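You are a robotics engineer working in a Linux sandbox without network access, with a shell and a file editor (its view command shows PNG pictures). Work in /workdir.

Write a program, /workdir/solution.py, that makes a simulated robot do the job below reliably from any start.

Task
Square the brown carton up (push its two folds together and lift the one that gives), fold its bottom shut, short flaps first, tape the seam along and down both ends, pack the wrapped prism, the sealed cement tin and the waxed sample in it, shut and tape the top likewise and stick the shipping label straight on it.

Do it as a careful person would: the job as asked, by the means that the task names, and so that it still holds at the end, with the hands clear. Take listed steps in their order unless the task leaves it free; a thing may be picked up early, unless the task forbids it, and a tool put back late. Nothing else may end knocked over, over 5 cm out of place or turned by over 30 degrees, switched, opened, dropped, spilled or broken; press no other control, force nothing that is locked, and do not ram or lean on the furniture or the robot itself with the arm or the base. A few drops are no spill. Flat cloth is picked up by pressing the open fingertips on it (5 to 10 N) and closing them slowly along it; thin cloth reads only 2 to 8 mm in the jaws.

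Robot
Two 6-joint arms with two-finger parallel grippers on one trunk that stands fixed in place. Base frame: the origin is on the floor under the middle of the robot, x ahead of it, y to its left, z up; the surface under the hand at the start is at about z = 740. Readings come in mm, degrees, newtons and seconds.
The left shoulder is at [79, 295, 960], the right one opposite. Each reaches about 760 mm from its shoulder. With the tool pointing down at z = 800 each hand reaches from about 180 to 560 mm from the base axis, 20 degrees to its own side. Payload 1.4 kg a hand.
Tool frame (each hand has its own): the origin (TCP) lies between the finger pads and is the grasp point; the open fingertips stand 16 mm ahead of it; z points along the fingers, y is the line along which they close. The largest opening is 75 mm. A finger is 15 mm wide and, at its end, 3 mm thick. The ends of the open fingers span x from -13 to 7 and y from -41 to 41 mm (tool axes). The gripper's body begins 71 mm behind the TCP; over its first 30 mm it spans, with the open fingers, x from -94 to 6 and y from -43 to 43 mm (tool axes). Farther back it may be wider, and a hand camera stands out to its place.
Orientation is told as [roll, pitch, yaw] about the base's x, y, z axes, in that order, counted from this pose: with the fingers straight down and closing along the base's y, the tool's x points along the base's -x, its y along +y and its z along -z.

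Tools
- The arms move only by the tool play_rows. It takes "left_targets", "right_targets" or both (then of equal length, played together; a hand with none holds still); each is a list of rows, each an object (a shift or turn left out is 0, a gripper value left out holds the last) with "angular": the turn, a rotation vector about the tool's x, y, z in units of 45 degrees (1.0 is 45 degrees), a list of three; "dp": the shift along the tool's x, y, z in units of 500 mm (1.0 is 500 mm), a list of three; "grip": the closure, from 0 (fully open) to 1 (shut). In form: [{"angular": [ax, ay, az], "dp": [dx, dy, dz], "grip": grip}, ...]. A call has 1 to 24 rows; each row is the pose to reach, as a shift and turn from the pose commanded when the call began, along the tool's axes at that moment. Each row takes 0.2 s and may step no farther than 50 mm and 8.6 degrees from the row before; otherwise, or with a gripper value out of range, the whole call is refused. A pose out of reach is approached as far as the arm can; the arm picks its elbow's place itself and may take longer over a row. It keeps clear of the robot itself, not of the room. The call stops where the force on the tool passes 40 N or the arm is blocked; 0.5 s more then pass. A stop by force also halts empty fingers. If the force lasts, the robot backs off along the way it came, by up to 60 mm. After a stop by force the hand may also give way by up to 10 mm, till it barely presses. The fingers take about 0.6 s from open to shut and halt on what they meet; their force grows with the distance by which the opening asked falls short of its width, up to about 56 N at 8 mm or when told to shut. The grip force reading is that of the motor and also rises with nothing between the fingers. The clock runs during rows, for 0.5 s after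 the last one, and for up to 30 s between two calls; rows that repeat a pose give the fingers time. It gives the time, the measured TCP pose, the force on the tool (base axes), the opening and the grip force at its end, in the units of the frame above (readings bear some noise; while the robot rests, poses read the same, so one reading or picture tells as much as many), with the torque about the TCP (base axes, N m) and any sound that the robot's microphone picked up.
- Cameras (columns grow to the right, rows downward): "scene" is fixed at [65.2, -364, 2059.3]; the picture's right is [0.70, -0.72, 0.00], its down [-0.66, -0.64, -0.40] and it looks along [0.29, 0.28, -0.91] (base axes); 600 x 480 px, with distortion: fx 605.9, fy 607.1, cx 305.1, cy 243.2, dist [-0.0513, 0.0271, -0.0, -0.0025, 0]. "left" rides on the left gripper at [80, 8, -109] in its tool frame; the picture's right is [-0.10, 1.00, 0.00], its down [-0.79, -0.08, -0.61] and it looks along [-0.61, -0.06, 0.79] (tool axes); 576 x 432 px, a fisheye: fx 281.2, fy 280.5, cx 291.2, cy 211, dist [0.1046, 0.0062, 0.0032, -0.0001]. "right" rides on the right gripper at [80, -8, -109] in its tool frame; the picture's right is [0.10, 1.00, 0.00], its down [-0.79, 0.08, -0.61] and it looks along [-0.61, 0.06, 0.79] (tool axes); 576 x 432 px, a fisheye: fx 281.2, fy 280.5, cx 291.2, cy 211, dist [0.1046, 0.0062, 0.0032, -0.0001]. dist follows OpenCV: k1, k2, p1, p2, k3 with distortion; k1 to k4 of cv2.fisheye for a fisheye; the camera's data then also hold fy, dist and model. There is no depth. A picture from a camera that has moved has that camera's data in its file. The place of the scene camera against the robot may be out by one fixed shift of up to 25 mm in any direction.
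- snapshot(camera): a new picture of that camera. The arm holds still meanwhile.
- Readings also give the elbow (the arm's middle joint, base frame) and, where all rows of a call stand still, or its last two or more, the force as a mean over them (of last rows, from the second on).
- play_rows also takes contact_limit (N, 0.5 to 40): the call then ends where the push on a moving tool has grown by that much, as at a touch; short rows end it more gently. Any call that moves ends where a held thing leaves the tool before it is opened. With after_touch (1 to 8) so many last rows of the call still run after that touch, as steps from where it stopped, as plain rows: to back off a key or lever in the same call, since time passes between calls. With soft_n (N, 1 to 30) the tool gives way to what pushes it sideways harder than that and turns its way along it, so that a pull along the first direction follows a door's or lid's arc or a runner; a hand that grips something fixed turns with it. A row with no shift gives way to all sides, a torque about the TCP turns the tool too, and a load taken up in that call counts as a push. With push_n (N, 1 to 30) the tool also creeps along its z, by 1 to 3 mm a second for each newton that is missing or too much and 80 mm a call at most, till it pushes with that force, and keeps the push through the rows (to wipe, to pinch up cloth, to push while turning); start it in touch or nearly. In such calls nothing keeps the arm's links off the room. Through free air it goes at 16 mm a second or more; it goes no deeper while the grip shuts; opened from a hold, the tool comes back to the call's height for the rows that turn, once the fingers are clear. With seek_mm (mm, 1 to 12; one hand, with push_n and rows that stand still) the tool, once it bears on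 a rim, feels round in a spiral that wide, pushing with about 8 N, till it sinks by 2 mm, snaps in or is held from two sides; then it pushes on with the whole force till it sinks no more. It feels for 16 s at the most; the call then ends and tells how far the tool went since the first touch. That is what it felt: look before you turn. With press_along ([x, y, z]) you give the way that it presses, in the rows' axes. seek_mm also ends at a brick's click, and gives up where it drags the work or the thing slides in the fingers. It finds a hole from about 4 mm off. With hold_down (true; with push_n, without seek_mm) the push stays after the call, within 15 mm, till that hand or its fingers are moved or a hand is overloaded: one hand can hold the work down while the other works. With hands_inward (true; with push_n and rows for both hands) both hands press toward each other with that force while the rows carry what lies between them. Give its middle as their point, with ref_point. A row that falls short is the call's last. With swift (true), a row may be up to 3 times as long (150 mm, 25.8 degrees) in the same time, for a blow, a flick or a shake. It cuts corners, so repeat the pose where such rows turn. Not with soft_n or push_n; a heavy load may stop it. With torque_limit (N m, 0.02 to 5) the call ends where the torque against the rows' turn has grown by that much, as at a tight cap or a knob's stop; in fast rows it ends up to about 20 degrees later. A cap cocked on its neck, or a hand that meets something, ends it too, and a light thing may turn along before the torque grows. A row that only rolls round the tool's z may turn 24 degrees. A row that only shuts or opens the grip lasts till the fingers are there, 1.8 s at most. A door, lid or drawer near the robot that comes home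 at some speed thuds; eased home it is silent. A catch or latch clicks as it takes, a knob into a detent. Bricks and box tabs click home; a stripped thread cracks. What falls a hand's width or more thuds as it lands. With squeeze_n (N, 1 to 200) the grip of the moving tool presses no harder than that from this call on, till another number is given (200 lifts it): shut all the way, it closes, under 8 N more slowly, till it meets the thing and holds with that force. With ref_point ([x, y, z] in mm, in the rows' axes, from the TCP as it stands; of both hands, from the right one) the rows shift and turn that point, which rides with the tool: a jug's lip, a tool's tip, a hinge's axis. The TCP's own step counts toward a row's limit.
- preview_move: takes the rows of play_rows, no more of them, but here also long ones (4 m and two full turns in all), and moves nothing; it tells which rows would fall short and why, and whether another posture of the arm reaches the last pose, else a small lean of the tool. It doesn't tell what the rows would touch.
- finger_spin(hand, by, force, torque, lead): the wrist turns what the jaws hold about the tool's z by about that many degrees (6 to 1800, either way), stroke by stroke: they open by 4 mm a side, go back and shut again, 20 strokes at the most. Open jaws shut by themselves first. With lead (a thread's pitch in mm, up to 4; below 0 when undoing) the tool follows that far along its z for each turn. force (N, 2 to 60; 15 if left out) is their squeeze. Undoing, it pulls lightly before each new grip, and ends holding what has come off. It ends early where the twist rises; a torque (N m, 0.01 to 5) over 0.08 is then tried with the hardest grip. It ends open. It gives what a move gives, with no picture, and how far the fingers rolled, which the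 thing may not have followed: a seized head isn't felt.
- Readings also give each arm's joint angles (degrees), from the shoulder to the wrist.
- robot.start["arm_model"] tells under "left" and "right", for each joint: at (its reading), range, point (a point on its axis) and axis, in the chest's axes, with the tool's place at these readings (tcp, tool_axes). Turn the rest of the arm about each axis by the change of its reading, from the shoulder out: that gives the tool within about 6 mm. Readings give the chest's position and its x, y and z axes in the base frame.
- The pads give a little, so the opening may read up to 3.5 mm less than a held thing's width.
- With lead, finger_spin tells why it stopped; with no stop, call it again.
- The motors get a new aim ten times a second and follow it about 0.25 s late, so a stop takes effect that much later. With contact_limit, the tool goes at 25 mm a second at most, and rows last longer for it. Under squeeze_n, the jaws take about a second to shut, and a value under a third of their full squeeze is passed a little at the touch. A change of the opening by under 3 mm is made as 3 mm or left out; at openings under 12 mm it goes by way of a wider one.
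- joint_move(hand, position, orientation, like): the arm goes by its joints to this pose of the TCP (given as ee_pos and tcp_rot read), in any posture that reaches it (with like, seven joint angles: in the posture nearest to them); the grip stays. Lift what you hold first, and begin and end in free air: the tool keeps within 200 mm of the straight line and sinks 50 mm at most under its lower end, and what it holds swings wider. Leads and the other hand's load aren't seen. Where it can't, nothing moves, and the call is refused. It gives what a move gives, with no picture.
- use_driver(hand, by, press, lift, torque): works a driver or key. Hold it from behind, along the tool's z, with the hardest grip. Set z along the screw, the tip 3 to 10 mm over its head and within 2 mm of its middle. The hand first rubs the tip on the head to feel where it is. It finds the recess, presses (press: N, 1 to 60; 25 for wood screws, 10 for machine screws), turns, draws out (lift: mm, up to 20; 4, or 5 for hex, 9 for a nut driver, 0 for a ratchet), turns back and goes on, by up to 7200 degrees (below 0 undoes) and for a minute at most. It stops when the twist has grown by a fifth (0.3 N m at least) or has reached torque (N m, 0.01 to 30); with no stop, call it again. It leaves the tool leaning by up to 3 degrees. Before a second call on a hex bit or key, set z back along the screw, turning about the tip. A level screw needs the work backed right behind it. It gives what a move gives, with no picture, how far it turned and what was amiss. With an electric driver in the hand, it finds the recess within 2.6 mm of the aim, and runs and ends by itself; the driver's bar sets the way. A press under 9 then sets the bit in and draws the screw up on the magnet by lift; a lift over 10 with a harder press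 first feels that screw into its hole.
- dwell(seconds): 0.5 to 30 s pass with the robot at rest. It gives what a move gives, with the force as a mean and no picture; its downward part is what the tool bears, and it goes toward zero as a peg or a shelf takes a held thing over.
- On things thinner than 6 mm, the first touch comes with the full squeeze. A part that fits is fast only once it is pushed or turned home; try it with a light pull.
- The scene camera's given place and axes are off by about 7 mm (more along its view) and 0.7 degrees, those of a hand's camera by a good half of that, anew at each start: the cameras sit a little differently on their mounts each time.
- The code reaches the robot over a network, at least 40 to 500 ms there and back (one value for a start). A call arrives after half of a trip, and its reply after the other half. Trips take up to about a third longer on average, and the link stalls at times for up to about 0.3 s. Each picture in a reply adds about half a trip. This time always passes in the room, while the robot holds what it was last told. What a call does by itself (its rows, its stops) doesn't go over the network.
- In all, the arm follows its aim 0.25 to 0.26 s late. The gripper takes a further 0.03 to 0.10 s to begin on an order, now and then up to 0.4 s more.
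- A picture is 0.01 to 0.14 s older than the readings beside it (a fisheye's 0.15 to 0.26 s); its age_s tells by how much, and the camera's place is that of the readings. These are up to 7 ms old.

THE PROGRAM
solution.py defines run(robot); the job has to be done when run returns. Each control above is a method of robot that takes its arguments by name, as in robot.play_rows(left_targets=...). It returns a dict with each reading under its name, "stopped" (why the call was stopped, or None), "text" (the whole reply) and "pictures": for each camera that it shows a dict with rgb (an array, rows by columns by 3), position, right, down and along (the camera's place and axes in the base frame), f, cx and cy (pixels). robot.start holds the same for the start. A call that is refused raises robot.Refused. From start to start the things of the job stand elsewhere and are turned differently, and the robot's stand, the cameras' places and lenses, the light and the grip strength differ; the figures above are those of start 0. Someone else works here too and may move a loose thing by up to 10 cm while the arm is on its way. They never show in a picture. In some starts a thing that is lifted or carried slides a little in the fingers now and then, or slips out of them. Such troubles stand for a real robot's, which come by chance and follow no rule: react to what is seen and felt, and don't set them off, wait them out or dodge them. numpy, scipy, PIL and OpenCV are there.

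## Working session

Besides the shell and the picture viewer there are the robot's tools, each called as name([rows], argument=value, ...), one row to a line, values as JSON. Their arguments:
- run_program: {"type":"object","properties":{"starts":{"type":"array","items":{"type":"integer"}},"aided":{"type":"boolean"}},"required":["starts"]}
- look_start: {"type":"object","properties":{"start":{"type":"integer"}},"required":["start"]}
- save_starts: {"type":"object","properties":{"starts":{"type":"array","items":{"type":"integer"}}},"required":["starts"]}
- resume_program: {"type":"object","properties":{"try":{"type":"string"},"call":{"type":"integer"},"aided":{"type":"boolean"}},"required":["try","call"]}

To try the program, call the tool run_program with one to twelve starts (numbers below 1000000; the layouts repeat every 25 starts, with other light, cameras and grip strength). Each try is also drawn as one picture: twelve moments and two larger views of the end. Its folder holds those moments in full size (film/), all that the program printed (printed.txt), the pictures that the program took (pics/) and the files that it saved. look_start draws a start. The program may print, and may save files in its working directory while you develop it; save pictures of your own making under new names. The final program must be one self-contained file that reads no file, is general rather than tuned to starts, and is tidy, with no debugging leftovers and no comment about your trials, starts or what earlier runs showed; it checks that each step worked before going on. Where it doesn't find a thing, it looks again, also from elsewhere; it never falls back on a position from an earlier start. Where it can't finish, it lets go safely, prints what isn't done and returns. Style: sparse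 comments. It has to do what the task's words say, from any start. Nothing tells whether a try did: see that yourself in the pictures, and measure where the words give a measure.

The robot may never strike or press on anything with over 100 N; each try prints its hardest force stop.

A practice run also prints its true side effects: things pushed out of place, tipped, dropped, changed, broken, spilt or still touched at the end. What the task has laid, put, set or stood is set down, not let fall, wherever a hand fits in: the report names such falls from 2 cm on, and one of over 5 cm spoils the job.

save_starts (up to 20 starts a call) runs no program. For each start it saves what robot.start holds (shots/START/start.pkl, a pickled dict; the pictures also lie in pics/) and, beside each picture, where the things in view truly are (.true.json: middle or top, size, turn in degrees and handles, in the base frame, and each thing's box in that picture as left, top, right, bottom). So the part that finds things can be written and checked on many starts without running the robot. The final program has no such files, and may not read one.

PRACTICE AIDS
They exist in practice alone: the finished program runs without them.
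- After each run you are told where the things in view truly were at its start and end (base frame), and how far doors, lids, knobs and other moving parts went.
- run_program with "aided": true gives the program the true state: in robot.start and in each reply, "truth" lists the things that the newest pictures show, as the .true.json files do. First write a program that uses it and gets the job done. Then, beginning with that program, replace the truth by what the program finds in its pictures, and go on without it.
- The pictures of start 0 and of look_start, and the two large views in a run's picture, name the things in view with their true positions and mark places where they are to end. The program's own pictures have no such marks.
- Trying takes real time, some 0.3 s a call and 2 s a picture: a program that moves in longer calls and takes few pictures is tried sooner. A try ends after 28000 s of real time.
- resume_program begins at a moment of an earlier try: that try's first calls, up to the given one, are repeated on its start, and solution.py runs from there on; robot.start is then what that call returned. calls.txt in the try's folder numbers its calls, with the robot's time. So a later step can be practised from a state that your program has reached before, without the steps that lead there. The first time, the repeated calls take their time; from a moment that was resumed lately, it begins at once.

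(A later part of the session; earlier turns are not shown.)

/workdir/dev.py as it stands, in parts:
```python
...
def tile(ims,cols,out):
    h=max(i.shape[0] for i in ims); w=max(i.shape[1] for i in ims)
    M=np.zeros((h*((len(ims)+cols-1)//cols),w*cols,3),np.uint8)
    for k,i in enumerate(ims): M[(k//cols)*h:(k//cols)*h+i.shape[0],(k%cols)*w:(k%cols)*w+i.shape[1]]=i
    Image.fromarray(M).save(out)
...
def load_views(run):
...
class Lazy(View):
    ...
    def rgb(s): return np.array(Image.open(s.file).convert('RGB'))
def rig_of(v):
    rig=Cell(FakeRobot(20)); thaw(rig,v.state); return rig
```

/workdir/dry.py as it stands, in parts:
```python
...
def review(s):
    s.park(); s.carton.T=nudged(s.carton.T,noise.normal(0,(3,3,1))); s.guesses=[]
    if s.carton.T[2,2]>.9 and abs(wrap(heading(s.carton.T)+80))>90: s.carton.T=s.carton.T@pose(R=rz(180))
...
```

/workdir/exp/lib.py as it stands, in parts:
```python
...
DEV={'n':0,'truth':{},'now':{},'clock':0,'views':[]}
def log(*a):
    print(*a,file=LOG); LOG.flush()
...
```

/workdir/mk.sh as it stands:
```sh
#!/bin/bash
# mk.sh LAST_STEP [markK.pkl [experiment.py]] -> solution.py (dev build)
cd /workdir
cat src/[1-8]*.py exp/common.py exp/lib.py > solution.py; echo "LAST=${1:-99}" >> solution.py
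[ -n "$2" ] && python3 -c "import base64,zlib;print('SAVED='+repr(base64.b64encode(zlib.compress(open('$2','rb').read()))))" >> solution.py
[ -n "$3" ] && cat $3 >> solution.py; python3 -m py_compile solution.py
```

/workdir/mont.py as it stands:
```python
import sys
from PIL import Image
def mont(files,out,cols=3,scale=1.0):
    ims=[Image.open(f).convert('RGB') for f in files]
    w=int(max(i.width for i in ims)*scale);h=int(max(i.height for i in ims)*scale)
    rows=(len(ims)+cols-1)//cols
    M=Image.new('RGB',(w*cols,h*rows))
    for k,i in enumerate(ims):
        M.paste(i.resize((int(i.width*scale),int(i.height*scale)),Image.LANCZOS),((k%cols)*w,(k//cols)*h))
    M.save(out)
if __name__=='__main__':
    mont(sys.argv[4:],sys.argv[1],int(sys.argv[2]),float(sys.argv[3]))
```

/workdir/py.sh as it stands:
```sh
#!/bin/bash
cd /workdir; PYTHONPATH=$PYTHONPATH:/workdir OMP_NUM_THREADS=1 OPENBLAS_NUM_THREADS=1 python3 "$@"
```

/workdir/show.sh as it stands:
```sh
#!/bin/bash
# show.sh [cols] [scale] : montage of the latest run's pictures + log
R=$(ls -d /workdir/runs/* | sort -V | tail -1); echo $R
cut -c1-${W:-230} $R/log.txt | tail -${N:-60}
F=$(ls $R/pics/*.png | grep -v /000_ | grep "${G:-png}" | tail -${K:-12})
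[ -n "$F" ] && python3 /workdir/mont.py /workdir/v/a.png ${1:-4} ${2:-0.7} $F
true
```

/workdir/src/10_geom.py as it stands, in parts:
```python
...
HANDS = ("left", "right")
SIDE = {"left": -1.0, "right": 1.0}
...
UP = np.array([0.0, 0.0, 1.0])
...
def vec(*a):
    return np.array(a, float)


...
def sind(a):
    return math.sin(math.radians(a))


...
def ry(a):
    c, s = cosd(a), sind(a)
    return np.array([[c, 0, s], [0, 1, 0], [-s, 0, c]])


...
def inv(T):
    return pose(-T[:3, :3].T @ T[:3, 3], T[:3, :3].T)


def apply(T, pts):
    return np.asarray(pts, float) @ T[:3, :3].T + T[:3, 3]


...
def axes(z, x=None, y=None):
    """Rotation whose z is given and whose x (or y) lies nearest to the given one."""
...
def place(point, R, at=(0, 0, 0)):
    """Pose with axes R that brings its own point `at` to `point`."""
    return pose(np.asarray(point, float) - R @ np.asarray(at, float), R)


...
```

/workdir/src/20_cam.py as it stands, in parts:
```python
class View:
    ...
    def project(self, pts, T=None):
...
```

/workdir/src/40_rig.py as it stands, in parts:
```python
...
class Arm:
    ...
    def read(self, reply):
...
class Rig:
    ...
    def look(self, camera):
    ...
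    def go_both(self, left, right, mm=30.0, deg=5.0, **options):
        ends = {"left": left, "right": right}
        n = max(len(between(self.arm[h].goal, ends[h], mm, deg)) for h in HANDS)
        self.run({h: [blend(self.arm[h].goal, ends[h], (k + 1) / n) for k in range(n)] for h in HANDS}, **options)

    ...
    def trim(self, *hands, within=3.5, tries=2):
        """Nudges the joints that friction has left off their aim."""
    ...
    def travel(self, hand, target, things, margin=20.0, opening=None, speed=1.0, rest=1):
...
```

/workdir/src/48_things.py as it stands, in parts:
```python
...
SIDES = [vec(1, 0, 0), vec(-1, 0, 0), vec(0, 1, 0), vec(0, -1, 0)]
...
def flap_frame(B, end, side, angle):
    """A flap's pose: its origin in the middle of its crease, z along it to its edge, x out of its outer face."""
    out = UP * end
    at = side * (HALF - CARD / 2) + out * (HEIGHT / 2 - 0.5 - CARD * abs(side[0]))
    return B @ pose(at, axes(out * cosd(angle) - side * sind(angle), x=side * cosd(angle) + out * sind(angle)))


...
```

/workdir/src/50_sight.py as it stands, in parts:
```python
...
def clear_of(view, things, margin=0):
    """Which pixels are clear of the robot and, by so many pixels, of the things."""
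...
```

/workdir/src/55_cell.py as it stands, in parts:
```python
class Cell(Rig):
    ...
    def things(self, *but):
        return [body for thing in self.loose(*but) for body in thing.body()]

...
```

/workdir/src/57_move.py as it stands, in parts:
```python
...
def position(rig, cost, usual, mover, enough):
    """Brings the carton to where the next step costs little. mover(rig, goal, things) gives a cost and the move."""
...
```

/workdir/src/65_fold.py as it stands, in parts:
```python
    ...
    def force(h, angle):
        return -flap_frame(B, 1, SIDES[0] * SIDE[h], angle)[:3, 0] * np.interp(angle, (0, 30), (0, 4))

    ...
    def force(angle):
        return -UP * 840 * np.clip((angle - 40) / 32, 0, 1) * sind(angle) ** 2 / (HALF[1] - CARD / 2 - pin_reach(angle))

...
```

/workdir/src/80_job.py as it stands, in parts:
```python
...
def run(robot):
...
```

View /workdir/v/a.png

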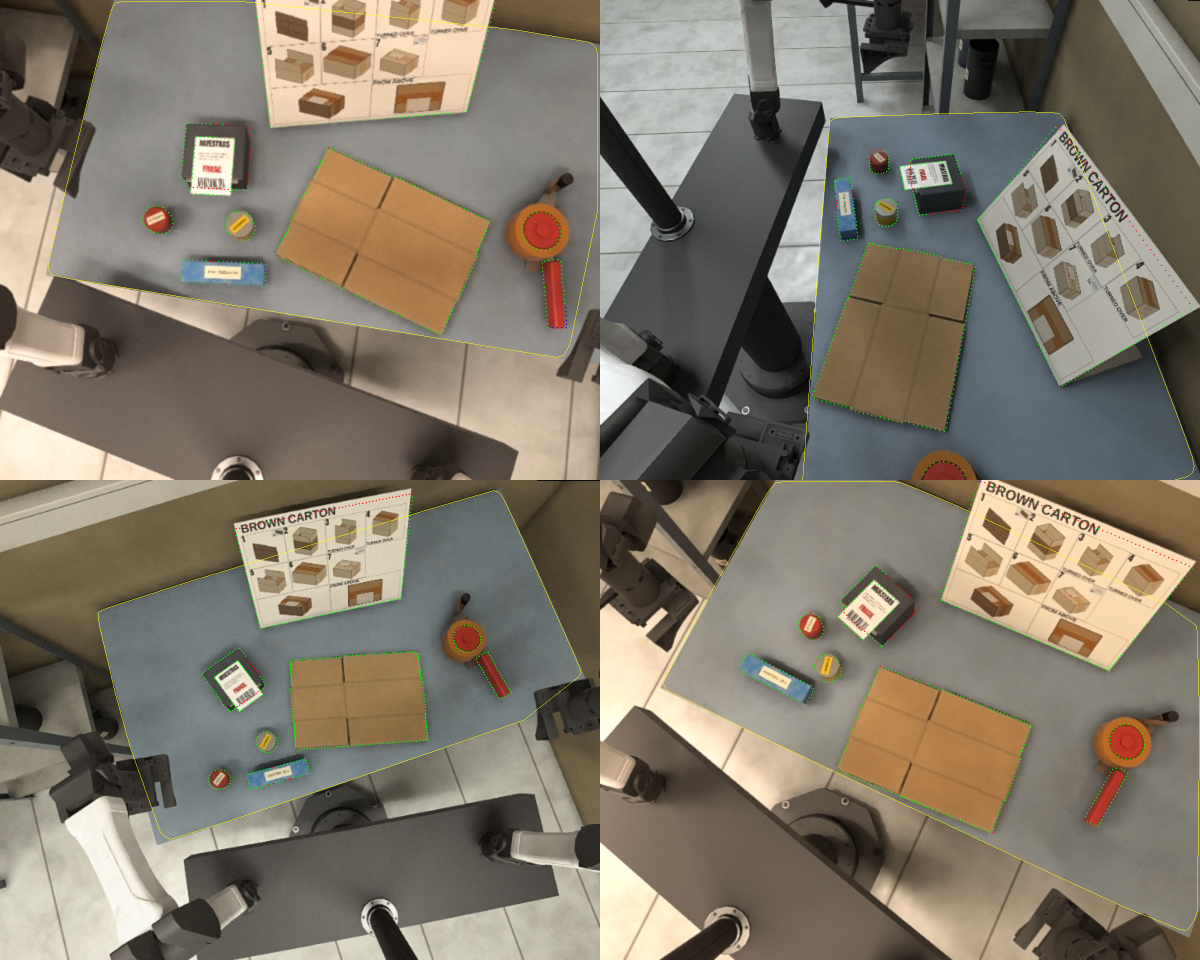

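```bash
cd /workdir && grep -n "opened at" runs/053_start20/solution.py; n=$(grep -n "opened at" runs/053_start20/solution.py | cut -d: -f1); sed -n "$((n-44)),$((n+8))p" runs/053_start20/solution.py | cut -c1-200; grep -h "opened" runs/*/log.txt | sort | uniq -c; python3 mont.py v/a.png 2 1.0 runs/103_start20/pics/053_left.png runs/103_start20/pics/054_right.png runs/103_start20/pics/06[0-3]_scene.png
```

```text
1151:    log('opened at',f)
    return S@place((x,0,z),R,ROLLER)
def grasp(x,tilt,rev,z=0): return pose((x,0,z),ry(-tilt)@axes(-UP,x=(1 if rev else -1,0,0)))
def truth_gun():
    t=DEV['truth']['red tape gun']; return pose(t['handles'][0],rz(t['yaw']))
def tr(name): 
    t=DEV['now'].get(name); return name+' '+(' '.join(f"{k}={v}" for k,v in t.items() if k not in('name','box','size')) if t else 'unseen')
GUN_BALLS=np.array([(x,0,0,19) for x in(-50,-20,10,40,65)]+[(128+30*cosd(t),26+30*sind(t),0,33) for t in range(0,360,45)]+[(x,y,z,15) for x,y in((236,-35),(215,-20),(190,-15)) for z in(-15,15)],float)
def hold_gun(rig,g):
    a=rig.arm['right']; a.weight=(4.2,apply(inv(g),(115,15,0))); a.load=moved(inv(g),GUN_BALLS)
def truth_box(say=0):
    N=DEV['now']; th=90
    for k in('left','right','back'):
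        if f'brown carton {k} wall' in N: th=N[f'brown carton {k} wall']['now']; th=180-th if k=='back' else th
    c=75*cosd(th); W={'front':vec(-c,76.75*sind(th),0),'back':vec(c,-76.75*sind(th),0),'left':vec(-111.75,0,0),'right':vec(111.75,0,0)}; P=[];Q=[]
    for k,w in W.items():
        n='brown carton' if k=='front' else f'brown carton {k} wall'
        if n in N: P.append(w); Q.append(N[n]['centre'])
        for e,s in(('top',1),('bottom',-1)):
            n=f'brown carton {k} {e} flap'
            if n in N: P.append(w+UP*s*(50 if k in('front','back') else 46.5)); Q.append(N[n]['pivot'])
    if len(P)<3: return None
    P,Q=np.array(P),np.array(Q); R=Rotation.align_vectors(Q-Q.mean(0),P-P.mean(0))[0].as_matrix(); B=place(Q.mean(0),R,P.mean(0))
    return f"box {B[:3,3]} yaw {heading(B):.1f} spin {atan2d(B[2,1],B[2,2]):.1f} tip {math.degrees(math.asin(B[2,0])):.1f} th {th:.1f}" if say else B
def aided_square(rig,C):
    TH=truth_things()+[Box(C,(-110,-127,0),(260,127,13),'flat')]; u=C[:3,0]
    def tip(h,s,z,tilt,op):
        R=C[:3,:3]@ry(SIDE[h]*tilt)@axes(-UP,x=(0,-1,0))
        y=-SIDE[h]*np.sign(R[:,1]@C[:3,0])*(op/2+3)
        return place(apply(C,(s,0,z)),R,(-3,y,16))
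    L=lambda s,z:tip('left',s,z,35,0); R=lambda s,z,t=30:tip('right',s,z,t,10)
    rig.travel('left',L(-118,28),TH,opening=0); rig.travel('right',R(269,30),TH,opening=10)
    rig.go_both(L(-118,0),R(269,5),mm=5)
    rig.run({'left':[L(-118,3.4)]},push={'left':-UP*20+u*5},rest=2)
    def at(h,op): 
        T=rig.arm[h].now; y=-SIDE[h]*np.sign(T[:3,1]@u)*(op/2+3); return apply(inv(C)@T,(-3,y,16))
    z=at('right',10)[2]+2
    rig.go('right',R(267,z),R(248,z),mm=4); f0=0
    for f in (6,12,18,24):
        F=np.linspace(f0,f,3); zz=z+15 if f0 else z; f0=f
        rig.run({'right':[R(250,zz)]*3,'left':[L(-118,3.4)]*3},push={'right':[-u*x for x in F],'left':[-UP*20+u*(5+.6*x) for x in F]},rest=0)
        if zz==z: rig.go('right',R(250,z+15),mm=4,push=-u*f)
        rig.look('right')
        if DEV['now']['brown carton back wall']['now']<175: break
    else: raise Trouble('shut')
    log('opened at',f)
    def arc(t): return R(99+150*cosd(t),150*sind(t)+3.5,30-t*.1)
    def force(t,f): return -unit(u*(220+150*cosd(t))+UP*150*sind(t))*f
    A=np.arange(182-DEV['now']['brown carton back wall']['now'],90,3)
    rig.run({'right':[arc(t) for t in A]},push={'right':[force(t,np.interp(t,[12,30,60,90],[14,11,8,6])) for t in A]},rest=0)
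    rig.run({'right':[arc(t) for t in (91,93,95)]},push={'right':[force(90,5)-UP*f for f in(3,7,10)]},rest=1)
    rig.run({'left':[L(-118,3.4)]*2},push={'left':[-UP*10+u*2,-UP*0]}); rig.go('left',L(-150,60),shifted(L(-270,170),vec(-70,0,0)),mm=25)
    A=np.arange(99,147.1,3); rig.run({'right':[arc(t) for t in A]},push={'right':[-u*np.interp(t,[100,140],[3,0])-UP*np.interp(t,[100,120,140],[11,7,5]) for t in A]},rest=2); rig.look('right'); log(tr
    A=np.arange(144,87,-4); rig.run({'right':[arc(t) for t in A]},push={'right':[-UP*np.interp(t,[100,140],[0,4]) for t in A]},rest=2)
      3 opened at 18
      1 opened at 24
```

View /workdir/v/a.png

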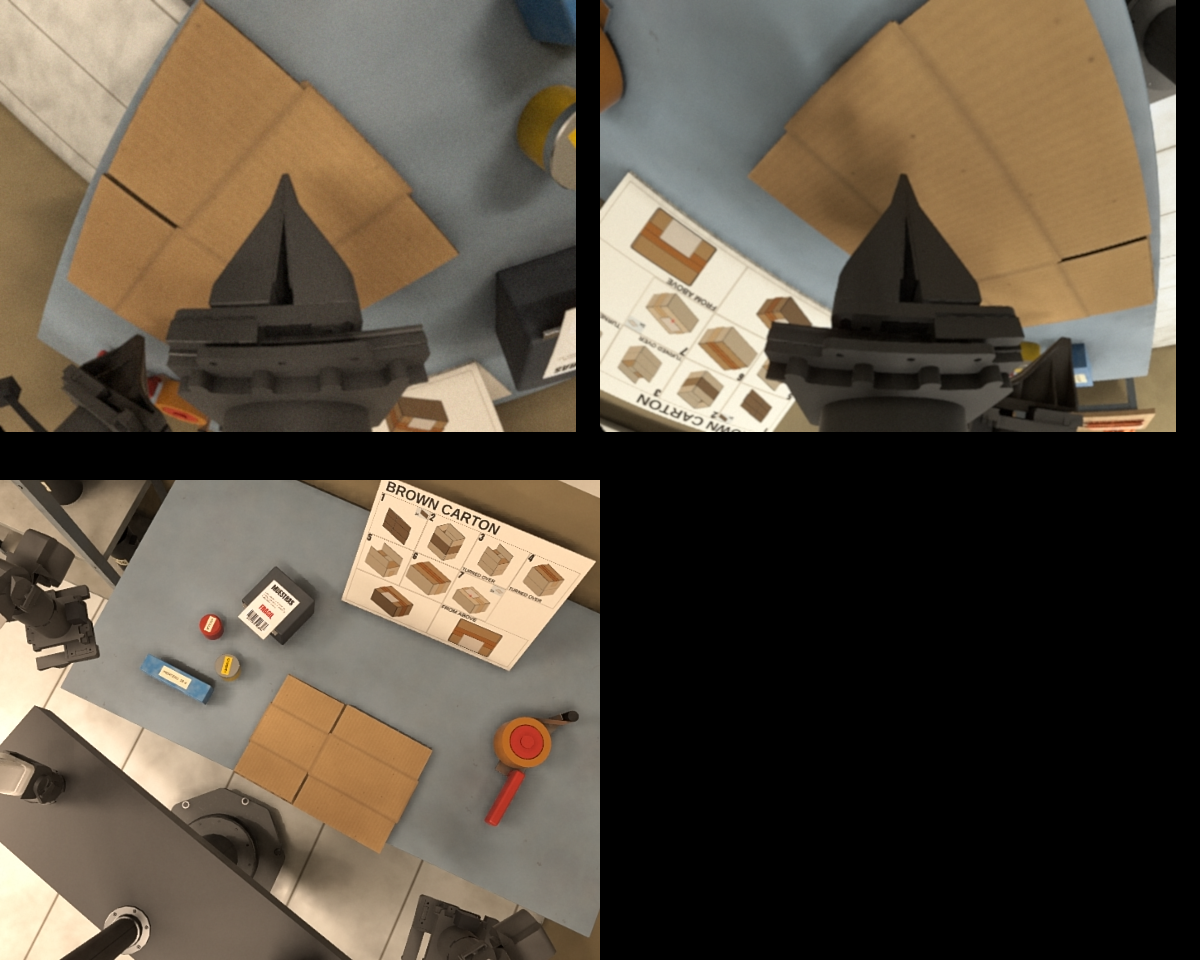

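```bash
cd /workdir && cat exp/common.py | cut -c1-220; cat dev.py | cut -c1-200 | grep -n "^def\|^class" ; sed -n 44,56p runs/103_start20/calls.txt | tr '\n' ';'
```

```text
import pickle, json, time, traceback, sys, types, base64, zlib
np.set_printoptions(precision=1,suppress=True,linewidth=220)
def ints(v): return ' '.join(str(int(round(x))) for x in v)
def where(T): return f"({ints([*T[:2,3],heading(T)])})" if abs(T[2,2])>.9 else f"({ints(T[:3,3])} z->{atan2d(T[1,2],T[0,2]):.0f})"
_M=types.ModuleType('sol'); sys.modules['sol']=_M
for _c in(Arm,Blank,Carton,Item,Gun,Feeder,Label,Leaflet,Box,Drum,Balls): _c.__module__='sol'; setattr(_M,_c.__name__,_c)
def freeze(rig,**extra): return pickle.dumps(({k:v for k,v in vars(rig).items() if k!='robot' and not callable(v)},extra))
def thaw(rig,data):
    d,extra=pickle.loads(data); vars(rig).update(d); return extra
NAMES={'tape gun':'red tape gun','label feeder':'shipping label','leaflet':'carton leaflet','label':'shipping label'}
def truth_box(N):
    th=90
    for k in('left','right','back'):
        if f'brown carton {k} wall' in N: th=N[f'brown carton {k} wall']['now']; th=180-th if k=='back' else th
    c=75*cosd(th); W={'front':vec(-c,76.75*sind(th),0),'back':vec(c,-76.75*sind(th),0),'left':vec(-111.75,0,0),'right':vec(111.75,0,0)}; P=[];Q=[]
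    for k,w in W.items():
        n='brown carton' if k=='front' else f'brown carton {k} wall'
        if n in N: P.append(w); Q.append(N[n]['centre'])
        for e,s in(('top',1),('bottom',-1)):
            n=f'brown carton {k} {e} flap'
            if n in N: P.append(w+UP*s*(50 if k in('front','back') else 46.5)); Q.append(N[n]['pivot'])
    if len(P)<4: return None,th
    P,Q=np.array(P),np.array(Q); R=Rotation.align_vectors(Q-Q.mean(0),P-P.mean(0))[0].as_matrix()
    return place(Q.mean(0),R,P.mean(0)),th
def true_pose(thing,T):
    if isinstance(thing,Blank):
        if 'brown carton' not in T: return None
        t=T['brown carton']; a=t['centre']; b=T.get('brown carton back wall',{}).get('pivot')
        return on_table(a[0],a[1],atan2d(b[1]-a[1],b[0]-a[0]) if b and thing.corner<40 else t['yaw'])
    if isinstance(thing,Carton):
        B=truth_box(T)[0]
        return None if B is None else min((B@pose(R=R) for R in(np.eye(3),rx(180),ry(180),rz(180))),key=lambda P:gap(P,thing.T)[1])
    t=T.get(NAMES.get(thing.name,thing.name))
    if t and thing.name!='leaflet': return pose(t['handles'][0] if 'handles' in t else t['centre'],rz(t['yaw']))
    if t: return thing.at(*t['centre'][:2],t['yaw'])
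def off(thing,T,P):
    if T is None or P is None: return '?'
    D=inv(P)@T; return ints([*D[:3,3],wrap(heading(D),thing.period) if thing.period else 0])
def flaps(N): return '/'.join(' '.join(str(round(N[n]['now'])) if n in N else '-' for k in('right','left','front','back') for n in[f'brown carton {k} {e} flap']) for e in('bottom','top'))
3:def log(*a): print(*a)
4:def dev_reply(*a): pass
10:def load_view(png):
12:def start_truth(s):
17:def tile(ims,cols,out):
22:class FakeRobot:
25:def load_views(run):
35:def gaze(v,target,width,size=420,up=(0,0,1),marks=()):
43:def bright(im,g=0.7): return (255*(im/255.)**g).astype(np.uint8)
44:def last_run(): return sorted(os.listdir('/workdir/runs'),key=lambda r:int(r.split('_')[0]))[-1]
45:def prep(V,rig=None,tints=None):
57:def draw(v,looks,reach=5,im=None,k=2):
65:class Lazy(View):
68:def rig_of(v):
44 81.1 s snapshot;45 86.6 s play_rows;46 89.3 s play_rows;47 92.9 s play_rows;48 93.0 s snapshot;49 93.2 s snapshot;50 93.4 s snapshot;51 97.5 s play_rows;52 100.4 s play_rows;53 100.5 s snapshot;54 100.7 s snapshot;55 100.8 s snapshot;56 102.2 s play_rows;
```

```bash
cd /workdir && cat > exp/q1.py <<'E'
def tipat(rig,C,h,w):
    T=rig.arm[h].now; return apply(inv(C)@T,(-3,-SIDE[h]*np.sign(T[:3,1]@C[:3,0])*(w/2+3),16))
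def st(rig,C,w):
    rig.look('right'); N=DEV['now']; b=N.get('brown carton back wall')
    p=apply(inv(C),b['pivot']) if b else vec(0,0,0)
    return f"[th {180-b['now']:.1f} C {p[0]:.0f},{p[2]:.0f} L {tipat(rig,C,'left',0)[::2]} R {tipat(rig,C,'right',w)[::2]} F {-rig.arm['right'].force@C[:3,0]:.0f} o{rig.arm['right'].opening}]"
def trial(rig,w=12.6,tilt=30,pre=16,top=24,down=2,lt=35,ld=16):
    C=rig.carton.T; u=C[:3,0]
    def P(h,s,z,tilt,w):
        R=C[:3,:3]@ry(SIDE[h]*tilt)@axes(-UP,x=(0,-1,0))
        return place(apply(C,(s,0,z)),R,(-3,-SIDE[h]*np.sign(R[:,1]@u)*(w/2+3),16))
    L=lambda s,z=0:P('left',s,z+6*sind(lt),lt,0); R=lambda s,z=0:P('right',s,z+(w+6)*sind(tilt),tilt,w)
    rig.travel('left',L(-121,25),rig.things(),opening=0); rig.travel('right',R(271,25),rig.things(),opening=w); rig.trim(*HANDS)
    rig.go_both(L(-121),R(271),mm=5)
    def play(steps,rest=1):
        rig.run({'left':[L(s[0]) for s in steps],'right':[R(s[1],s[2]) for s in steps]},push={'left':[u*s[3]-UP*s[4] for s in steps],'right':[-u*s[5]-UP*s[6] for s in steps]},rest=rest)
    def ramp(a,b,n): return list(np.linspace(a,b,n+1)[1:])
    s0=(-121,271,0,0,4,0,4); play([s0],2); out=[st(rig,C,w)]
    s1=(-110,260,0,pre,down+1,pre,down); play(ramp(s0,s1,8),2); out.append(st(rig,C,w))
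    s2=(-110,260,0,pre,ld,pre,0); s3=(-110,258,22,top*.8,ld,top,-1); play(ramp(s1,s2,3)+ramp(s2,s3,8),2); out.append(st(rig,C,w))
    log((w,tilt,pre,top,down,lt),*out)
    s4=(-110,262,0,3,5,4,0); s5=(-118,272,3,0,0,0,0); play(ramp(s3,s4,8)+ramp(s4,s5,2))
    rig.go_both(L(-125,40),R(280,40)); rig.review()
def main(rig):
    position(rig, squaring_cost, (440, -70, -90), dragging, 4)
    for k in (dict(),dict(w=15),dict(w=10),dict(w=7),dict(w=18),dict(lt=25),dict(lt=45),dict()): trial(rig,**k)
E
./mk.sh 99 runs/103_start20/mark2.pkl exp/q1.py
```

```text
(no output)
```

resume_program(try="103_start20", call=39, aided=true)

```text
start 20: the program ran to its end; ended at 329 s after 151 calls; force stops 0; side effects: none; picture: runs/104_start20/film.png
truly, at the start (base frame, mm): brown carton middle [463.0, -23.0, 742.0], turned -74.0 degrees; wrapped prism middle [385.0, 274.0, 760.0], turned -79.0 degrees; brown carton inside top [420.0, -35.0, 818.0], turned -74.0 degrees; sealed cement tin middle [476.0, 202.0, 760.0], turned -155.0 degrees; waxed sample middle [526.0, 292.0, 760.0], turned -165.0 degrees; shipping label middle [624.0, 200.0, 815.0], turned -95.0 degrees; brown carton left bottom flap middle [371.0, -13.0, 748.0], turned to 0.0 degrees (shut 90.0, open 0.0); brown carton front bottom flap middle [377.0, -48.0, 742.0], turned to 0.0 degrees (shut 90.0, open 0.0); brown carton left wall middle [453.0, 11.0, 748.0], turned to 2.0 degrees (shut 90.0, open 0.0); brown carton back bottom flap middle [419.0, -191.0, 751.0], turned to 0.0 degrees (shut 90.0, open 0.0); brown carton back wall middle [505.0, -167.0, 751.0], turned to 178.0 degrees (shut 90.0, open 0.0); brown carton left top flap middle [534.0, 35.0, 748.0], turned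 to 0.0 degrees (shut 90.0, open 0.0); brown carton front top flap middle [548.0, 2.0, 742.0], turned to 0.0 degrees (shut 90.0, open 0.0); label feeder middle [650.0, 198.0, 777.0], turned -95.0 degrees; brown carton back top flap middle [590.0, -142.0, 751.0], turned to 0.0 degrees (shut 90.0, open 0.0)
truly, at the end (base frame, mm): wrapped prism middle [385.0, 274.0, 760.0], turned -79.0 degrees; brown carton inside top [414.0, -63.0, 818.0], turned -79.0 degrees; sealed cement tin middle [476.0, 202.0, 760.0], turned -155.0 degrees; waxed sample middle [526.0, 292.0, 760.0], turned -165.0 degrees; shipping label middle [624.0, 200.0, 815.0], turned -95.0 degrees; brown carton right bottom flap middle [409.0, -250.0, 764.0], turned to -0.6 degrees (shut 90.0, open 0.0); brown carton back bottom flap middle [398.0, -212.0, 790.0], turned to 0.3 degrees (shut 90.0, open 0.0); brown carton right wall middle [492.0, -234.0, 764.0], turned to 17.3 degrees (shut 90.0, open 0.0); brown carton back wall middle [485.0, -195.0, 790.0], turned to 162.7 degrees (shut 90.0, open 0.0); brown carton back top flap middle [572.0, -179.0, 790.0], turned to 0.3 degrees (shut 90.0, open 0.0); brown carton front bottom flap middle [371.0, -71.0, 742.0], turned to 0.6 degrees (shut 90.0, open 0.0)
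truly, parts that move: brown carton left bottom flap turns from 90 (shut) to 0 (open) degrees: 0 at the start, 0 to 0 on the way, 0 at the end; brown carton front bottom flap turns from 90 (shut) to 0 (open) degrees: 0 at the start, 0 to 0.7 on the way, 0.6 at the end; brown carton left wall turns from 90 (shut) to 0 (open) degrees: 2 at the start, 2 to 47.5 on the way, 17.3 at the end; brown carton back bottom flap turns from 90 (shut) to 0 (open) degrees: 0 at the start, 0 to 0.3 on the way, 0.3 at the end; brown carton back wall turns from 90 (shut) to 0 (open) degrees: 178 at the start, 132.5 to 178 on the way, 162.7 at the end; brown carton left top flap turns from 90 (shut) to 0 (open) degrees: 0 at the start, 0 to 0.1 on the way, 0.1 at the end; brown carton front top flap turns from 90 (shut) to 0 (open) degrees: 0 at the start, 0 to 1.1 on the way, 0.6 at the end; brown carton back top flap turns from 90 (shut) to 0 (open) degrees: 0 at the start, 0 to 0.3 on the way, 0.3 at the end
```

```bash
cd /workdir && G=xx N=100 W=270 ./show.sh | sed 's/  */ /g'
```

```text
/workdir/runs/104_start20
position squaring_cost (463 -25 -74) here 999
 goal (440 -42 -82) 7
position squaring_cost (445 -38 -81) here 4
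(12.6, 30, 16, 24, 2, 35) [th 2.0 C 258,9 L [-121.3 -0.3] R [269.5 7.2] F -0 o12.5] [th 2.0 C 256,8 L [-107.6 2.1] R [251.4 10.3] F -16 o11.8] [th 18.6 C 248,51 L [-107.6 -1.3] R [241.4 52.6] F -21 o11.4]
(15, 30, 16, 24, 2, 35) [th 3.1 C 257,12 L [-122.6 -0.3] R [269.7 8.4] F -2 o14.8] [th 2.6 C 256,11 L [-107.5 2.1] R [251.7 11. ] F -16 o14.1] [th 26.1 C 241,70 L [-107.4 -1. ] R [235.1 67.5] F -21 o14.1]
(10, 30, 16, 24, 2, 35) [th 5.7 C 257,19 L [-122.9 -0.4] R [268.2 6.2] F -0 o9.9] [th 5.0 C 254,17 L [-109. 1.9] R [248.1 8.1] F -16 o8.7] [th 39.0 C 193,174 L [-106.8 -1.1] R [147.7 94.1] F -7 o9.9]
(7, 30, 16, 24, 2, 35) [th 12.5 C 255,36 L [-122.2 -0.3] R [270. 4.8] F -0 o7.6] [th 14.0 C 255,40 L [-104.6 3.5] R [242.1 11.5] F -15 o6.8] [th 26.8 C 211,180 L [-98.3 -0.8] R [143.9 77.7] F -3 o6.1]
(18, 30, 16, 24, 2, 35) [th 14.0 C 254,40 L [-122.3 -0.4] R [270.5 10. ] F -3 o17.5] [th 15.9 C 255,45 L [-103.9 3.5] R [242.8 19.5] F -15 o16.7] [th 27.9 C 214,171 L [-99. -0.9] R [149.1 74.6] F -2 o17.9]
!! spare right -8.2 -12 84 13 96 63 -26
(12.6, 30, 16, 24, 2, 25) [th 15.0 C 254,43 L [-122.7 -0.8] R [271.8 7.4] F -1 o12.2] [th 17.6 C 255,49 L [-101.1 1.9] R [241.1 17.5] F -15 o11.4] [th 46.6 C 204,145 L [-100.6 -1.2] R [158. 65.9] F -4 o12.2]
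!! spare right -8.0 -12 84 13 96 63 -25
(12.6, 30, 16, 24, 2, 45) [th 16.3 C 252,46 L [-121.9 0.4] R [271.2 7.2] F -1 o12.2] [th 18.6 C 253,51 L [-104.2 3.6] R [238.5 18.5] F -15 o11.8] [th 47.5 C 203,141 L [-102.4 -1.4] R [157.7 61.6] F -4 o12.2]
!! spare right -8.0 -12 84 13 96 63 -26
(12.6, 30, 16, 24, 2, 35) [th 16.7 C 252,47 L [-122.2 -0.5] R [273.4 7.4] F -3 o12.2] [th 19.7 C 253,54 L [-102. 3.7] R [238.6 19.2] F -14 o11.4] [th 47.4 C 203,140 L [-102.1 -1.1] R [158.5 60.4] F -3 o11.8]
!! spare right -8.1 -13 84 13 96 63 -26
```

```bash
cd /workdir && cat src/50_sight.py; sed -n 1,68p src/20_cam.py; sed -n 25,42p dev.py; sed -n 57,72p dev.py
```

```text
def ramp(value, low, high):
    return np.clip((value - low) / (high - low), 0, 1)


# From a pixel's warmth (red over blue), green and light, all as logs against the table's, to its share of a colour.
COLOURS = {
    "table": lambda w, g, l: ramp(np.abs(w), 0.14, 0.07) * ramp(l, -0.6, -0.45) * ramp(l, 0.4, 0.25),
    "card": lambda w, g, l: ramp(w, 0.08, 0.66) * ramp(np.abs(g - 0.06), 0.22, 0.14),
    "tape": lambda w, g, l: ramp(w, 0.85, 1.05) * ramp(np.abs(g - 0.08), 0.22, 0.14),
    "red": lambda w, g, l: ramp(g, 0, -0.3),
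    "yellow": lambda w, g, l: ramp(g, 0.17, 0.3),
    "blue": lambda w, g, l: ramp(w, -0.02, -0.36),
    "warm": lambda w, g, l: ramp(w, 0.03, 0.2),
    "white": lambda w, g, l: ramp(l, -0.1, 0.35) * ramp(w, 0.6, 0.4),
    "paper": lambda w, g, l: ramp(w, 0.62, 0.34) * ramp(w, 0.04, 0.14) * ramp(l, -0.25, 0),
    "dark": lambda w, g, l: ramp(l, -0.12, -0.42) * ramp(np.abs(w - 0.1), 0.25, 0.12),
}


def tones(view):
    r, g, b = np.log(cv2.GaussianBlur(view.rgb.astype(np.float32), (0, 0), 0.7) + 8).transpose(2, 0, 1)
    return np.dstack([r - b, g - (r + b) / 2, (r + g + b) / 3])


def level_grid(z, step):
    x, y = np.meshgrid(np.arange(150.0, 1100, step), np.arange(-1000.0, 800, step), indexing="ij")
    return np.dstack([x, y, np.full_like(x, z)])


def table_tone(views):
    """The table is the coldest large surface before the robot."""
    points, found = level_grid(TABLE, 8)[26:80, 65:170], []
    for view in views:
        px = view.project(points)
        found.append(view.sample(px, tones(view))[view.sample(px, view.clear) > 0.9])
    found = np.vstack(found)
    found = found[found[:, 2] > np.median(found[:, 2]) - 0.25]
    return np.median(found[np.abs(found[:, 0] - np.percentile(found[:, 0], 18)) < 0.06], 0)


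def share(view, colour):
    if colour not in view.shares:
        view.shares[colour] = COLOURS[colour](*(tones(view) - view.tints[view.camera]).transpose(2, 0, 1)).astype(np.float32)
    return view.shares[colour]


def clear_of(view, things, margin=0):
    """Which pixels are clear of the robot and, by so many pixels, of the things."""
    clear = view.clear.copy()
    for solid in (apply(thing.T, solid) for thing in things for solid in sum(thing.looks.values(), [])):
        if apply(inv(view.T), solid)[:, 2].min() > 0:
            cv2.fillConvexPoly(clear, cv2.convexHull(view.project((solid + solid[:, None]) / 2).reshape(-1, 2).astype(np.int32)), 0)
    return cv2.erode(clear, np.ones((2 * margin + 1,) * 2, np.uint8))


def level_map(views, colour, z, others=()):
    """The share of a colour all over a level plane, leaving out the other things."""
    grid = level_grid(z, 5)
    total, weight = np.zeros((2, *grid.shape[:2]), np.float32)
    for view in views:
        px, sight = view.project(grid), grid - view.T[:3, 3]
        seen = view.sample(px, clear_of(view, others)) * (-sight[..., 2] > 0.5 * np.linalg.norm(sight, axis=-1))
        total += view.sample(px, share(view, colour)) * seen
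        weight += seen
    return grid, total / np.maximum(weight, 1)


def table_outline(views, known):
    """The convex hull of what is seen of the table top, and of points known to lie on it."""
    grid, table = level_map(views, "table", TABLE)
    count, labels, stats, _ = cv2.connectedComponentsWithStats(
        cv2.morphologyEx((table > 0.55).astype(np.uint8), cv2.MORPH_OPEN, cv2.getStructuringElement(cv2.MORPH_ELLIPSE, (7, 7))))
    large = [k for k in range(1, count) if stats[k, 4] > 0.04 * stats[1:, 4].max()]
    return cv2.convexHull(np.vstack([grid[np.isin(labels, large)], *known])[:, :2].astype(np.float32))


def silhouette(solids, eye, step):
    """Points on the outline of convex solids as seen from the eye, as weights of their corners, and the normals there."""
    corners = np.vstack(solids) - eye
    local = corners @ axes(corners.mean(0), x=(1, 0.3, 0.1))
    weights, normals, cones, first = [], [], [], 0
    for solid in solids if local[:, 2].min() > 15 else []:
        own = local[first:first + len(solid)]
        a = first + cv2.convexHull((1000 * own[:, :2] / own[:, 2:]).astype(np.float32), returnPoints=False)[:, 0]
        b, first = np.roll(a, -1), first + len(solid)
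        n = np.cross(corners[b], corners[a])
        cones.append(n / (np.linalg.norm(n, axis=1)[:, None] + 1e-9))
        run = np.r_[0, np.cumsum(np.linalg.norm(n, axis=1) / np.linalg.norm(corners[a], axis=1))]
        edge, t = np.divmod(np.interp(np.arange(step / 2, run[-1], step), run, np.arange(len(run))), 1)
        edge, pick = edge.astype(int), np.eye(len(corners))
        weights.append(pick[a[edge]] * (1 - t[:, None]) + pick[b[edge]] * t[:, None])
        normals.append(cones[-1][edge])
    weights, normals = np.vstack([np.zeros((0, len(corners))), *weights]), np.vstack([np.zeros((0, 3)), *normals])
    free = np.ones(len(weights), bool)
    for cone, off in itertools.product(cones, (0.3, 5)):
        free &= ((weights @ corners + off * normals) @ cone.T).max(1) > 0
    return weights[free], normals[free]


def edges(view, colour, points, normals, reach):
    """Searches so far (mm) along the normals for where a colour ends: which points show, which have an edge, and how far out."""
    pixel = max(0.6, norm(points.mean(0) - view.T[:3, 3]) / view.f[0])
    steps = np.arange(-6 - round(2 * reach / pixel), 7 + round(2 * reach / pixel)) * pixel / 2
    lines = view.project(points[:, None] + normals[:, None] * steps[:, None])
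    own, clear = view.sample(lines, share(view, colour)), view.sample(lines, view.clear) > 0.9
    fits = clear[:, :-12] & clear[:, 12:] & (np.maximum(own[:, :-12], own[:, 3:-9]) > 0.65) & (own[:, 12:] < 0.4)
    slope = (own[:, 4:-8] - own[:, 8:-4]) * fits
    peak = np.abs(np.arange(slope.shape[1]) - slope.argmax(1)[:, None]) <= 3
    weight = np.maximum(slope, 0) ** 2 * peak + 1e-12
    return clear[:, len(steps) // 2], slope.max(1) > 0.15, weight @ steps[6:-6] / weight.sum(1)


def traced(looks, views, reach, step=8.0):
    """For each view and colour: the outline's weights, the edges found, their normals, and how many points show."""
    for view, (colour, solids) in itertools.product(views, looks.items()):
        weights, normals = silhouette(solids, view.T[:3, 3], step)
        if len(weights):
            points = weights @ np.vstack(solids)
            shown, good, out = edges(view, colour, points, normals, reach)
            yield view, colour, weights[good], (points + normals * out[:, None])[good], normals[good], (shown | good).sum()


def placed(looks, T):
    return {colour: [apply(T, solid) for solid in solids] for colour, solids in looks.items()}


def nudged(T, x):
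    return pose(T[:3, 3] + (x[0], x[1], 0), rz(x[2]) @ T[:3, :3])


def robust_fit(misfit, x, scale, weight, rounds=2):
    """Gauss-Newton steps on Cauchy-weighted misfits, with a unit prior on x. Also gives the doubt that is left."""
    for _ in range(rounds):
        r = misfit(x)
        J = np.column_stack([(misfit(x + d * 1e-3) - r) / 1e-3 for d in np.eye(len(x))])
        step = np.zeros(len(x))
        for _ in range(6):
            w = weight ** 2 / (1 + ((r + J @ step) / scale) ** 2)
            spread = np.linalg.inv(J.T @ (J * w[:, None]) + np.eye(len(x)))
            step = -spread @ (J.T @ (w * r) + x)
        x = x + step
    return x, np.sqrt(np.diag(spread))


def fit_outline(shape, doubt, views, reaches=(12, 8, 5, 4)):
    """Fits the numbers that shape() takes to the pictures. Also gives their doubt and the share of the outline that agrees."""
    def misfit(x):
        corners = {colour: np.vstack(solids) for colour, solids in shape(x * doubt).items()}
        return np.concatenate([[0]] + [((w @ corners[colour] - p) * n).sum(1) for _, colour, w, p, n, _ in found])

    x = np.zeros(len(doubt))
    for reach in reaches:
        found = list(traced(shape(x * doubt), views, reach))
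        x, left = robust_fit(misfit, x, reach / 2.5, 0.25, 1)
    return x * doubt, left * doubt, (np.abs(misfit(x)) < 3.5).sum() / (4 + sum(f[-1] for f in found))


def agreement(looks, views, shifts, depth):
    """How well the outline agrees with the pictures after each of the shifts."""
    total, count = np.zeros(len(shifts)), 1
    for view, (colour, solids) in itertools.product(views, looks.items()):
        weights, normals = silhouette(solids, view.T[:3, 3], np.ptp(np.vstack(solids), axis=0).max() / 12)
        if len(weights):
            inner, outer = (view.project(weights @ np.vstack(solids) + side * depth * normals + shifts[:, None]) for side in (-1, 1))
            own = share(view, colour)
            value = view.sample(inner, own) * (1 - view.sample(outer, own)) * view.sample(outer, view.clear) - view.sample(inner, share(view, "table"))
            total += (value * view.sample(inner, view.clear)).sum(1)
            count += len(weights)
    return total / count


def sweep(thing, views, T, reach, turn):
    """The best pose on a coarse grid round T."""
    corners = np.vstack(sum(thing.looks.values(), []))
    size, middle = np.ptp(corners, axis=0), (corners.min(0) + corners.max(0)) / 2
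    step = 12.0 if size[1] > 125 else 7.0
    line = np.arange(-(reach // step), reach // step + 1) * step
    shifts = np.array([(x, y, 0) for x in line for y in line if math.hypot(x, y) <= reach])
    turns = np.linspace(-turn, turn, 1 + 2 * math.ceil(turn * size.max() / step / 130)) if thing.period else [0]
    best = (-math.inf, T)
    for P in (turned(T, rz(a), apply(T, middle)) for a in turns):
        values = agreement(placed(thing.looks, P), views, shifts, 0.75 * step)
        if values.max() > best[0]:
            best = (values.max(), shifted(P, shifts[values.argmax()]))
    return best


def shows(thing, views, T, colour=None):
    """The largest share of a thing's middle part that one of the views shows, in this colour if one is given."""
    corners = next(iter(thing.looks.values()))[0]
    points = apply(T, np.vstack([corners.mean(0) + (corners - corners.mean(0)) * k for k in (0.15, 0.35, 0.55, 0.75)]))
    return max(v.sample(v.project(points), v.clear * (share(v, colour) if colour else 1)).mean() for v in views)


def refine(thing, views, T, rise=0.01):
    """How well the pictures fit the thing near T (0 where they show too little of it), and its pose."""
    def moved_by(x):
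        return shifted(nudged(T, x), UP * x[3])

    x, doubt, agreed = fit_outline(lambda x: placed(thing.looks, moved_by(x)), vec(12, 12, 6 if thing.period else 0.01, rise), views)
    return agreed * (doubt[:2].max() < 4 + rise and shows(thing, views, moved_by(x), thing.hint) > 0.1), moved_by(x)


def track(thing, views, T):
    """Like refine, for a thing that may have been shifted."""
    near = refine(thing, views, T)
    if near[0] > 0.66:
        return near
    far = refine(thing, views, sweep(thing, views, T, 130, 45)[1])
    return far if far[0] > near[0] + 0.05 else near


def likeliest(found):
    return max([(0.0, None), *found], key=lambda f: f[0])


def corner_of(blank, views):
    """How far the lying carton stands open."""
    def fit(corner):
        x, _, agreed = fit_outline(lambda x: placed(blank.solids(corner and max(6, corner + x[3])), nudged(blank.T, x)), vec(10, 10, 4, 8), views)
        return agreed + 0.06 * (corner == 0), corner and max(6, corner + x[3])

    score, corner = max(map(fit, (0, 20, 40, 55, 70, 85)))
    return corner if score > 0.6 else blank.corner


def discover(thing, views, table, others):
    """Like refine, for a thing that may lie anywhere on the table."""
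    corners = np.vstack(next(iter(thing.looks.values())))
    size, middle = np.ptp(corners, axis=0), (corners.min(0) + corners.max(0)) / 2
    grid, hint = level_map(views, thing.hint, TABLE + thing.height + middle[2], others)
    on_top = cv2.fillConvexPoly(np.zeros(hint.shape, np.uint8), ((table[:, 0] - grid[0, 0, :2]) / 5)[:, ::-1].astype(np.int32), 1)
    hint, found = cv2.GaussianBlur(hint * on_top, (0, 0), size[:2].min() / 15), []
    for _ in range(5):
        seed = grid[np.unravel_index(hint.argmax(), hint.shape)]
        if hint.max() > 0.04:
            best = sorted(views, key=lambda v: -shows(thing, [v], place(seed, rz(-90), middle)) - 0.2 * (not v.fisheye))
            found.append(sweep(thing, best[:2], place(seed, rz(-90), middle), 20 + size.max() / 4, thing.period / 2))
        hint *= np.linalg.norm(grid - seed, axis=-1) > 30 + size.max() / 3
    return likeliest(refine(thing, views, T) for _, T in sorted(found, key=lambda f: -f[0])[:3])


class View:
    """One picture with its camera."""

    def __init__(self, pic):
        self.rgb = np.ascontiguousarray(pic["rgb"])
        R = np.column_stack([pic["right"], pic["down"], pic["along"]])
        self.told = pose(pic["position"], Rotation.from_matrix(R).as_matrix())
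        self.T = self.told.copy()
        self.f = vec(pic["f"], pic.get("fy", pic["f"]))
        self.c = vec(pic["cx"], pic["cy"])
        self.k = np.zeros(5)
        self.k[:len(pic.get("dist", []))] = pic.get("dist", [])
        self.fisheye = pic.get("model") == "fisheye"
        self.h, self.w = self.rgb.shape[:2]
        self.shares = {}

    def project(self, pts, T=None):
        T = self.T if T is None else T
        p = (np.asarray(pts, float) - T[:3, 3]) @ T[:3, :3]
        x, y, z = p[..., 0], p[..., 1], p[..., 2]
        k = self.k
        if self.fisheye:
            r = np.hypot(x, y) + 1e-9
            t = np.arctan2(r, z)
            t2 = t * t
            s = t * (1 + t2 * (k[0] + t2 * (k[1] + t2 * (k[2] + t2 * k[3])))) / r
            return np.stack([x * s, y * s], -1) * self.f + self.c
        z = np.maximum(z, 1.0)
        x, y = x / z, y / z
        r2 = np.minimum(x * x + y * y, 2.0)
        s = 1 + r2 * (k[0] + r2 * (k[1] + r2 * k[4]))
        u = x * s + 2 * k[2] * x * y + k[3] * (r2 + 2 * x * x)
        v = y * s + k[2] * (r2 + 2 * y * y) + 2 * k[3] * x * y
        return np.stack([u, v], -1) * self.f + self.c

    def rays(self, px):
        d = ((np.asarray(px, float) - self.c) / self.f).reshape(-1, 1, 2)
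        if self.fisheye:
            d = d[:, 0]
            r = np.hypot(d[:, 0], d[:, 1]) + 1e-9
            t, k = r.copy(), self.k
            for _ in range(12):
                t2 = t * t
                t = 0.5 * t + 0.5 * r / (1 + t2 * (k[0] + t2 * (k[1] + t2 * (k[2] + t2 * k[3]))))
            v = np.column_stack([d * (np.sin(t) / r)[:, None], np.cos(t)])
        else:
            v = np.column_stack([cv2.undistortPoints(d, np.eye(3), self.k)[:, 0], np.ones(len(d))])
            v /= np.linalg.norm(v, axis=1)[:, None]
        return (v @ self.T[:3, :3].T).reshape(np.shape(px)[:-1] + (3,))

    def hide(self, balls):
        """Notes which pixels are clear of the balls and of the picture's rim."""
        to = balls[:, :3] - self.T[:3, 3]
        far = np.linalg.norm(to, axis=1)
        keep = far > balls[:, 3] + 25
        rays = self.rays(np.dstack(np.meshgrid(np.arange(1.5, self.w, 4), np.arange(1.5, self.h, 4))))
        radius = balls[keep, 3] + np.minimum(0.02 * far[keep], 12)
        free = (rays @ to[keep].T < np.sqrt(far[keep] ** 2 - radius ** 2)).all(-1)
        self.clear = np.pad(cv2.resize(free.astype(np.float32), (self.w, self.h))[2:-2, 2:-2], 2)

    def sample(self, px, image=None):
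        px = np.asarray(px, np.float32)
        flat = px.reshape(-1, px.shape[-2], 2)
        image = self.rgb if image is None else image
        out = cv2.remap(image, flat, None, cv2.INTER_LINEAR)
        return out.reshape(px.shape[:-1] + image.shape[2:])
def load_views(run):
    out=[]
    if os.path.exists(f'/workdir/runs/{run}/views.z'):
        D=pickle.loads(zlib.decompress(open(f'/workdir/runs/{run}/views.z','rb').read())); F=sorted((f for f in glob.glob(f'/workdir/runs/{run}/pics/*.png')),key=lambda f:int(os.path.basename(f).split('_')[0]))[-len(D):]
        for d,f in zip(D,F):
            v=Lazy.__new__(Lazy); v.__dict__.update(d); v.file=f; v.clear=v.clear.astype(np.float32)/255; assert v.camera in f; out.append(v)
        return out
    for d in pickle.load(open(f'/workdir/runs/{run}/views.pkl','rb')):
        v=View.__new__(View); v.__dict__.update(d); out.append(v)
    return out
def gaze(v,target,width,size=420,up=(0,0,1),marks=()):
    """undistorted look at target, `width` mm wide"""
    o=v.T[:3,3]; a=unit(np.asarray(target,float)-o); r=unit(np.cross(a,up)); d=np.cross(a,r)
    s=(np.arange(size)/size-.5)*width; P=np.asarray(target,float)+s[None,:,None]*r+s[:,None,None]*d
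    im=cv2.remap(v.rgb,v.project(P).astype(np.float32),None,cv2.INTER_CUBIC)
    for m in marks:
        w=m-o; w=w*((np.asarray(target)-o)@a)/(w@a); cv2.circle(im,(int((w@r/width+.5)*size),int((w@d/width+.5)*size)),1,(0,255,0),-1)
    return im
def draw(v,looks,reach=5,im=None,k=2):
    im=cv2.resize(v.rgb,None,fx=k,fy=k) if im is None else im
    for c,S in looks.items():
        w,n=silhouette(S,v.T[:3,3],8)
        if not len(w): continue
        p=w@np.vstack(S); sh,good,out=edges(v,c,p,n,reach)
        for q,s,g in zip(v.project(p),sh,good): cv2.circle(im,tuple(int(x) for x in np.clip((q+.5)*k,-9,9999)),1,(0,255,0) if g else (255,0,0) if s else (0,0,255),-1)
    return im
class Lazy(View):
    def rgb(s): return np.array(Image.open(s.file).convert('RGB'))
def rig_of(v):
    rig=Cell(FakeRobot(20)); thaw(rig,v.state); return rig
```

```bash
cd /workdir && cat > /tmp/t1.py <<'E'
exec(open('/workdir/dev.py').read())
V=[v for v in load_views('103_start20') if 220<=v.n<=222]; ims=[]
for v in V:
    c=rig_of(v).carton; im=v.rgb.copy(); cl=clear_of(v,[c],4); im[cl<.9]=(im[cl<.9]*.75).astype(np.uint8)
    for side in (0,1):
        for p in v.project(apply(flap_frame(c.T, 1, SIDES[side], 5), [(0, y, z) for y in range(-60, 61, 10) for z in (45, 55, 65)])): cv2.circle(im,tuple(map(int,p)),1,(0,255,0),-1)
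    ims.append(cv2.resize(im,(500,400)))
tile(ims,3,'v/a.png')
E
./py.sh /tmp/t1.py
```

```text
(no output)
```

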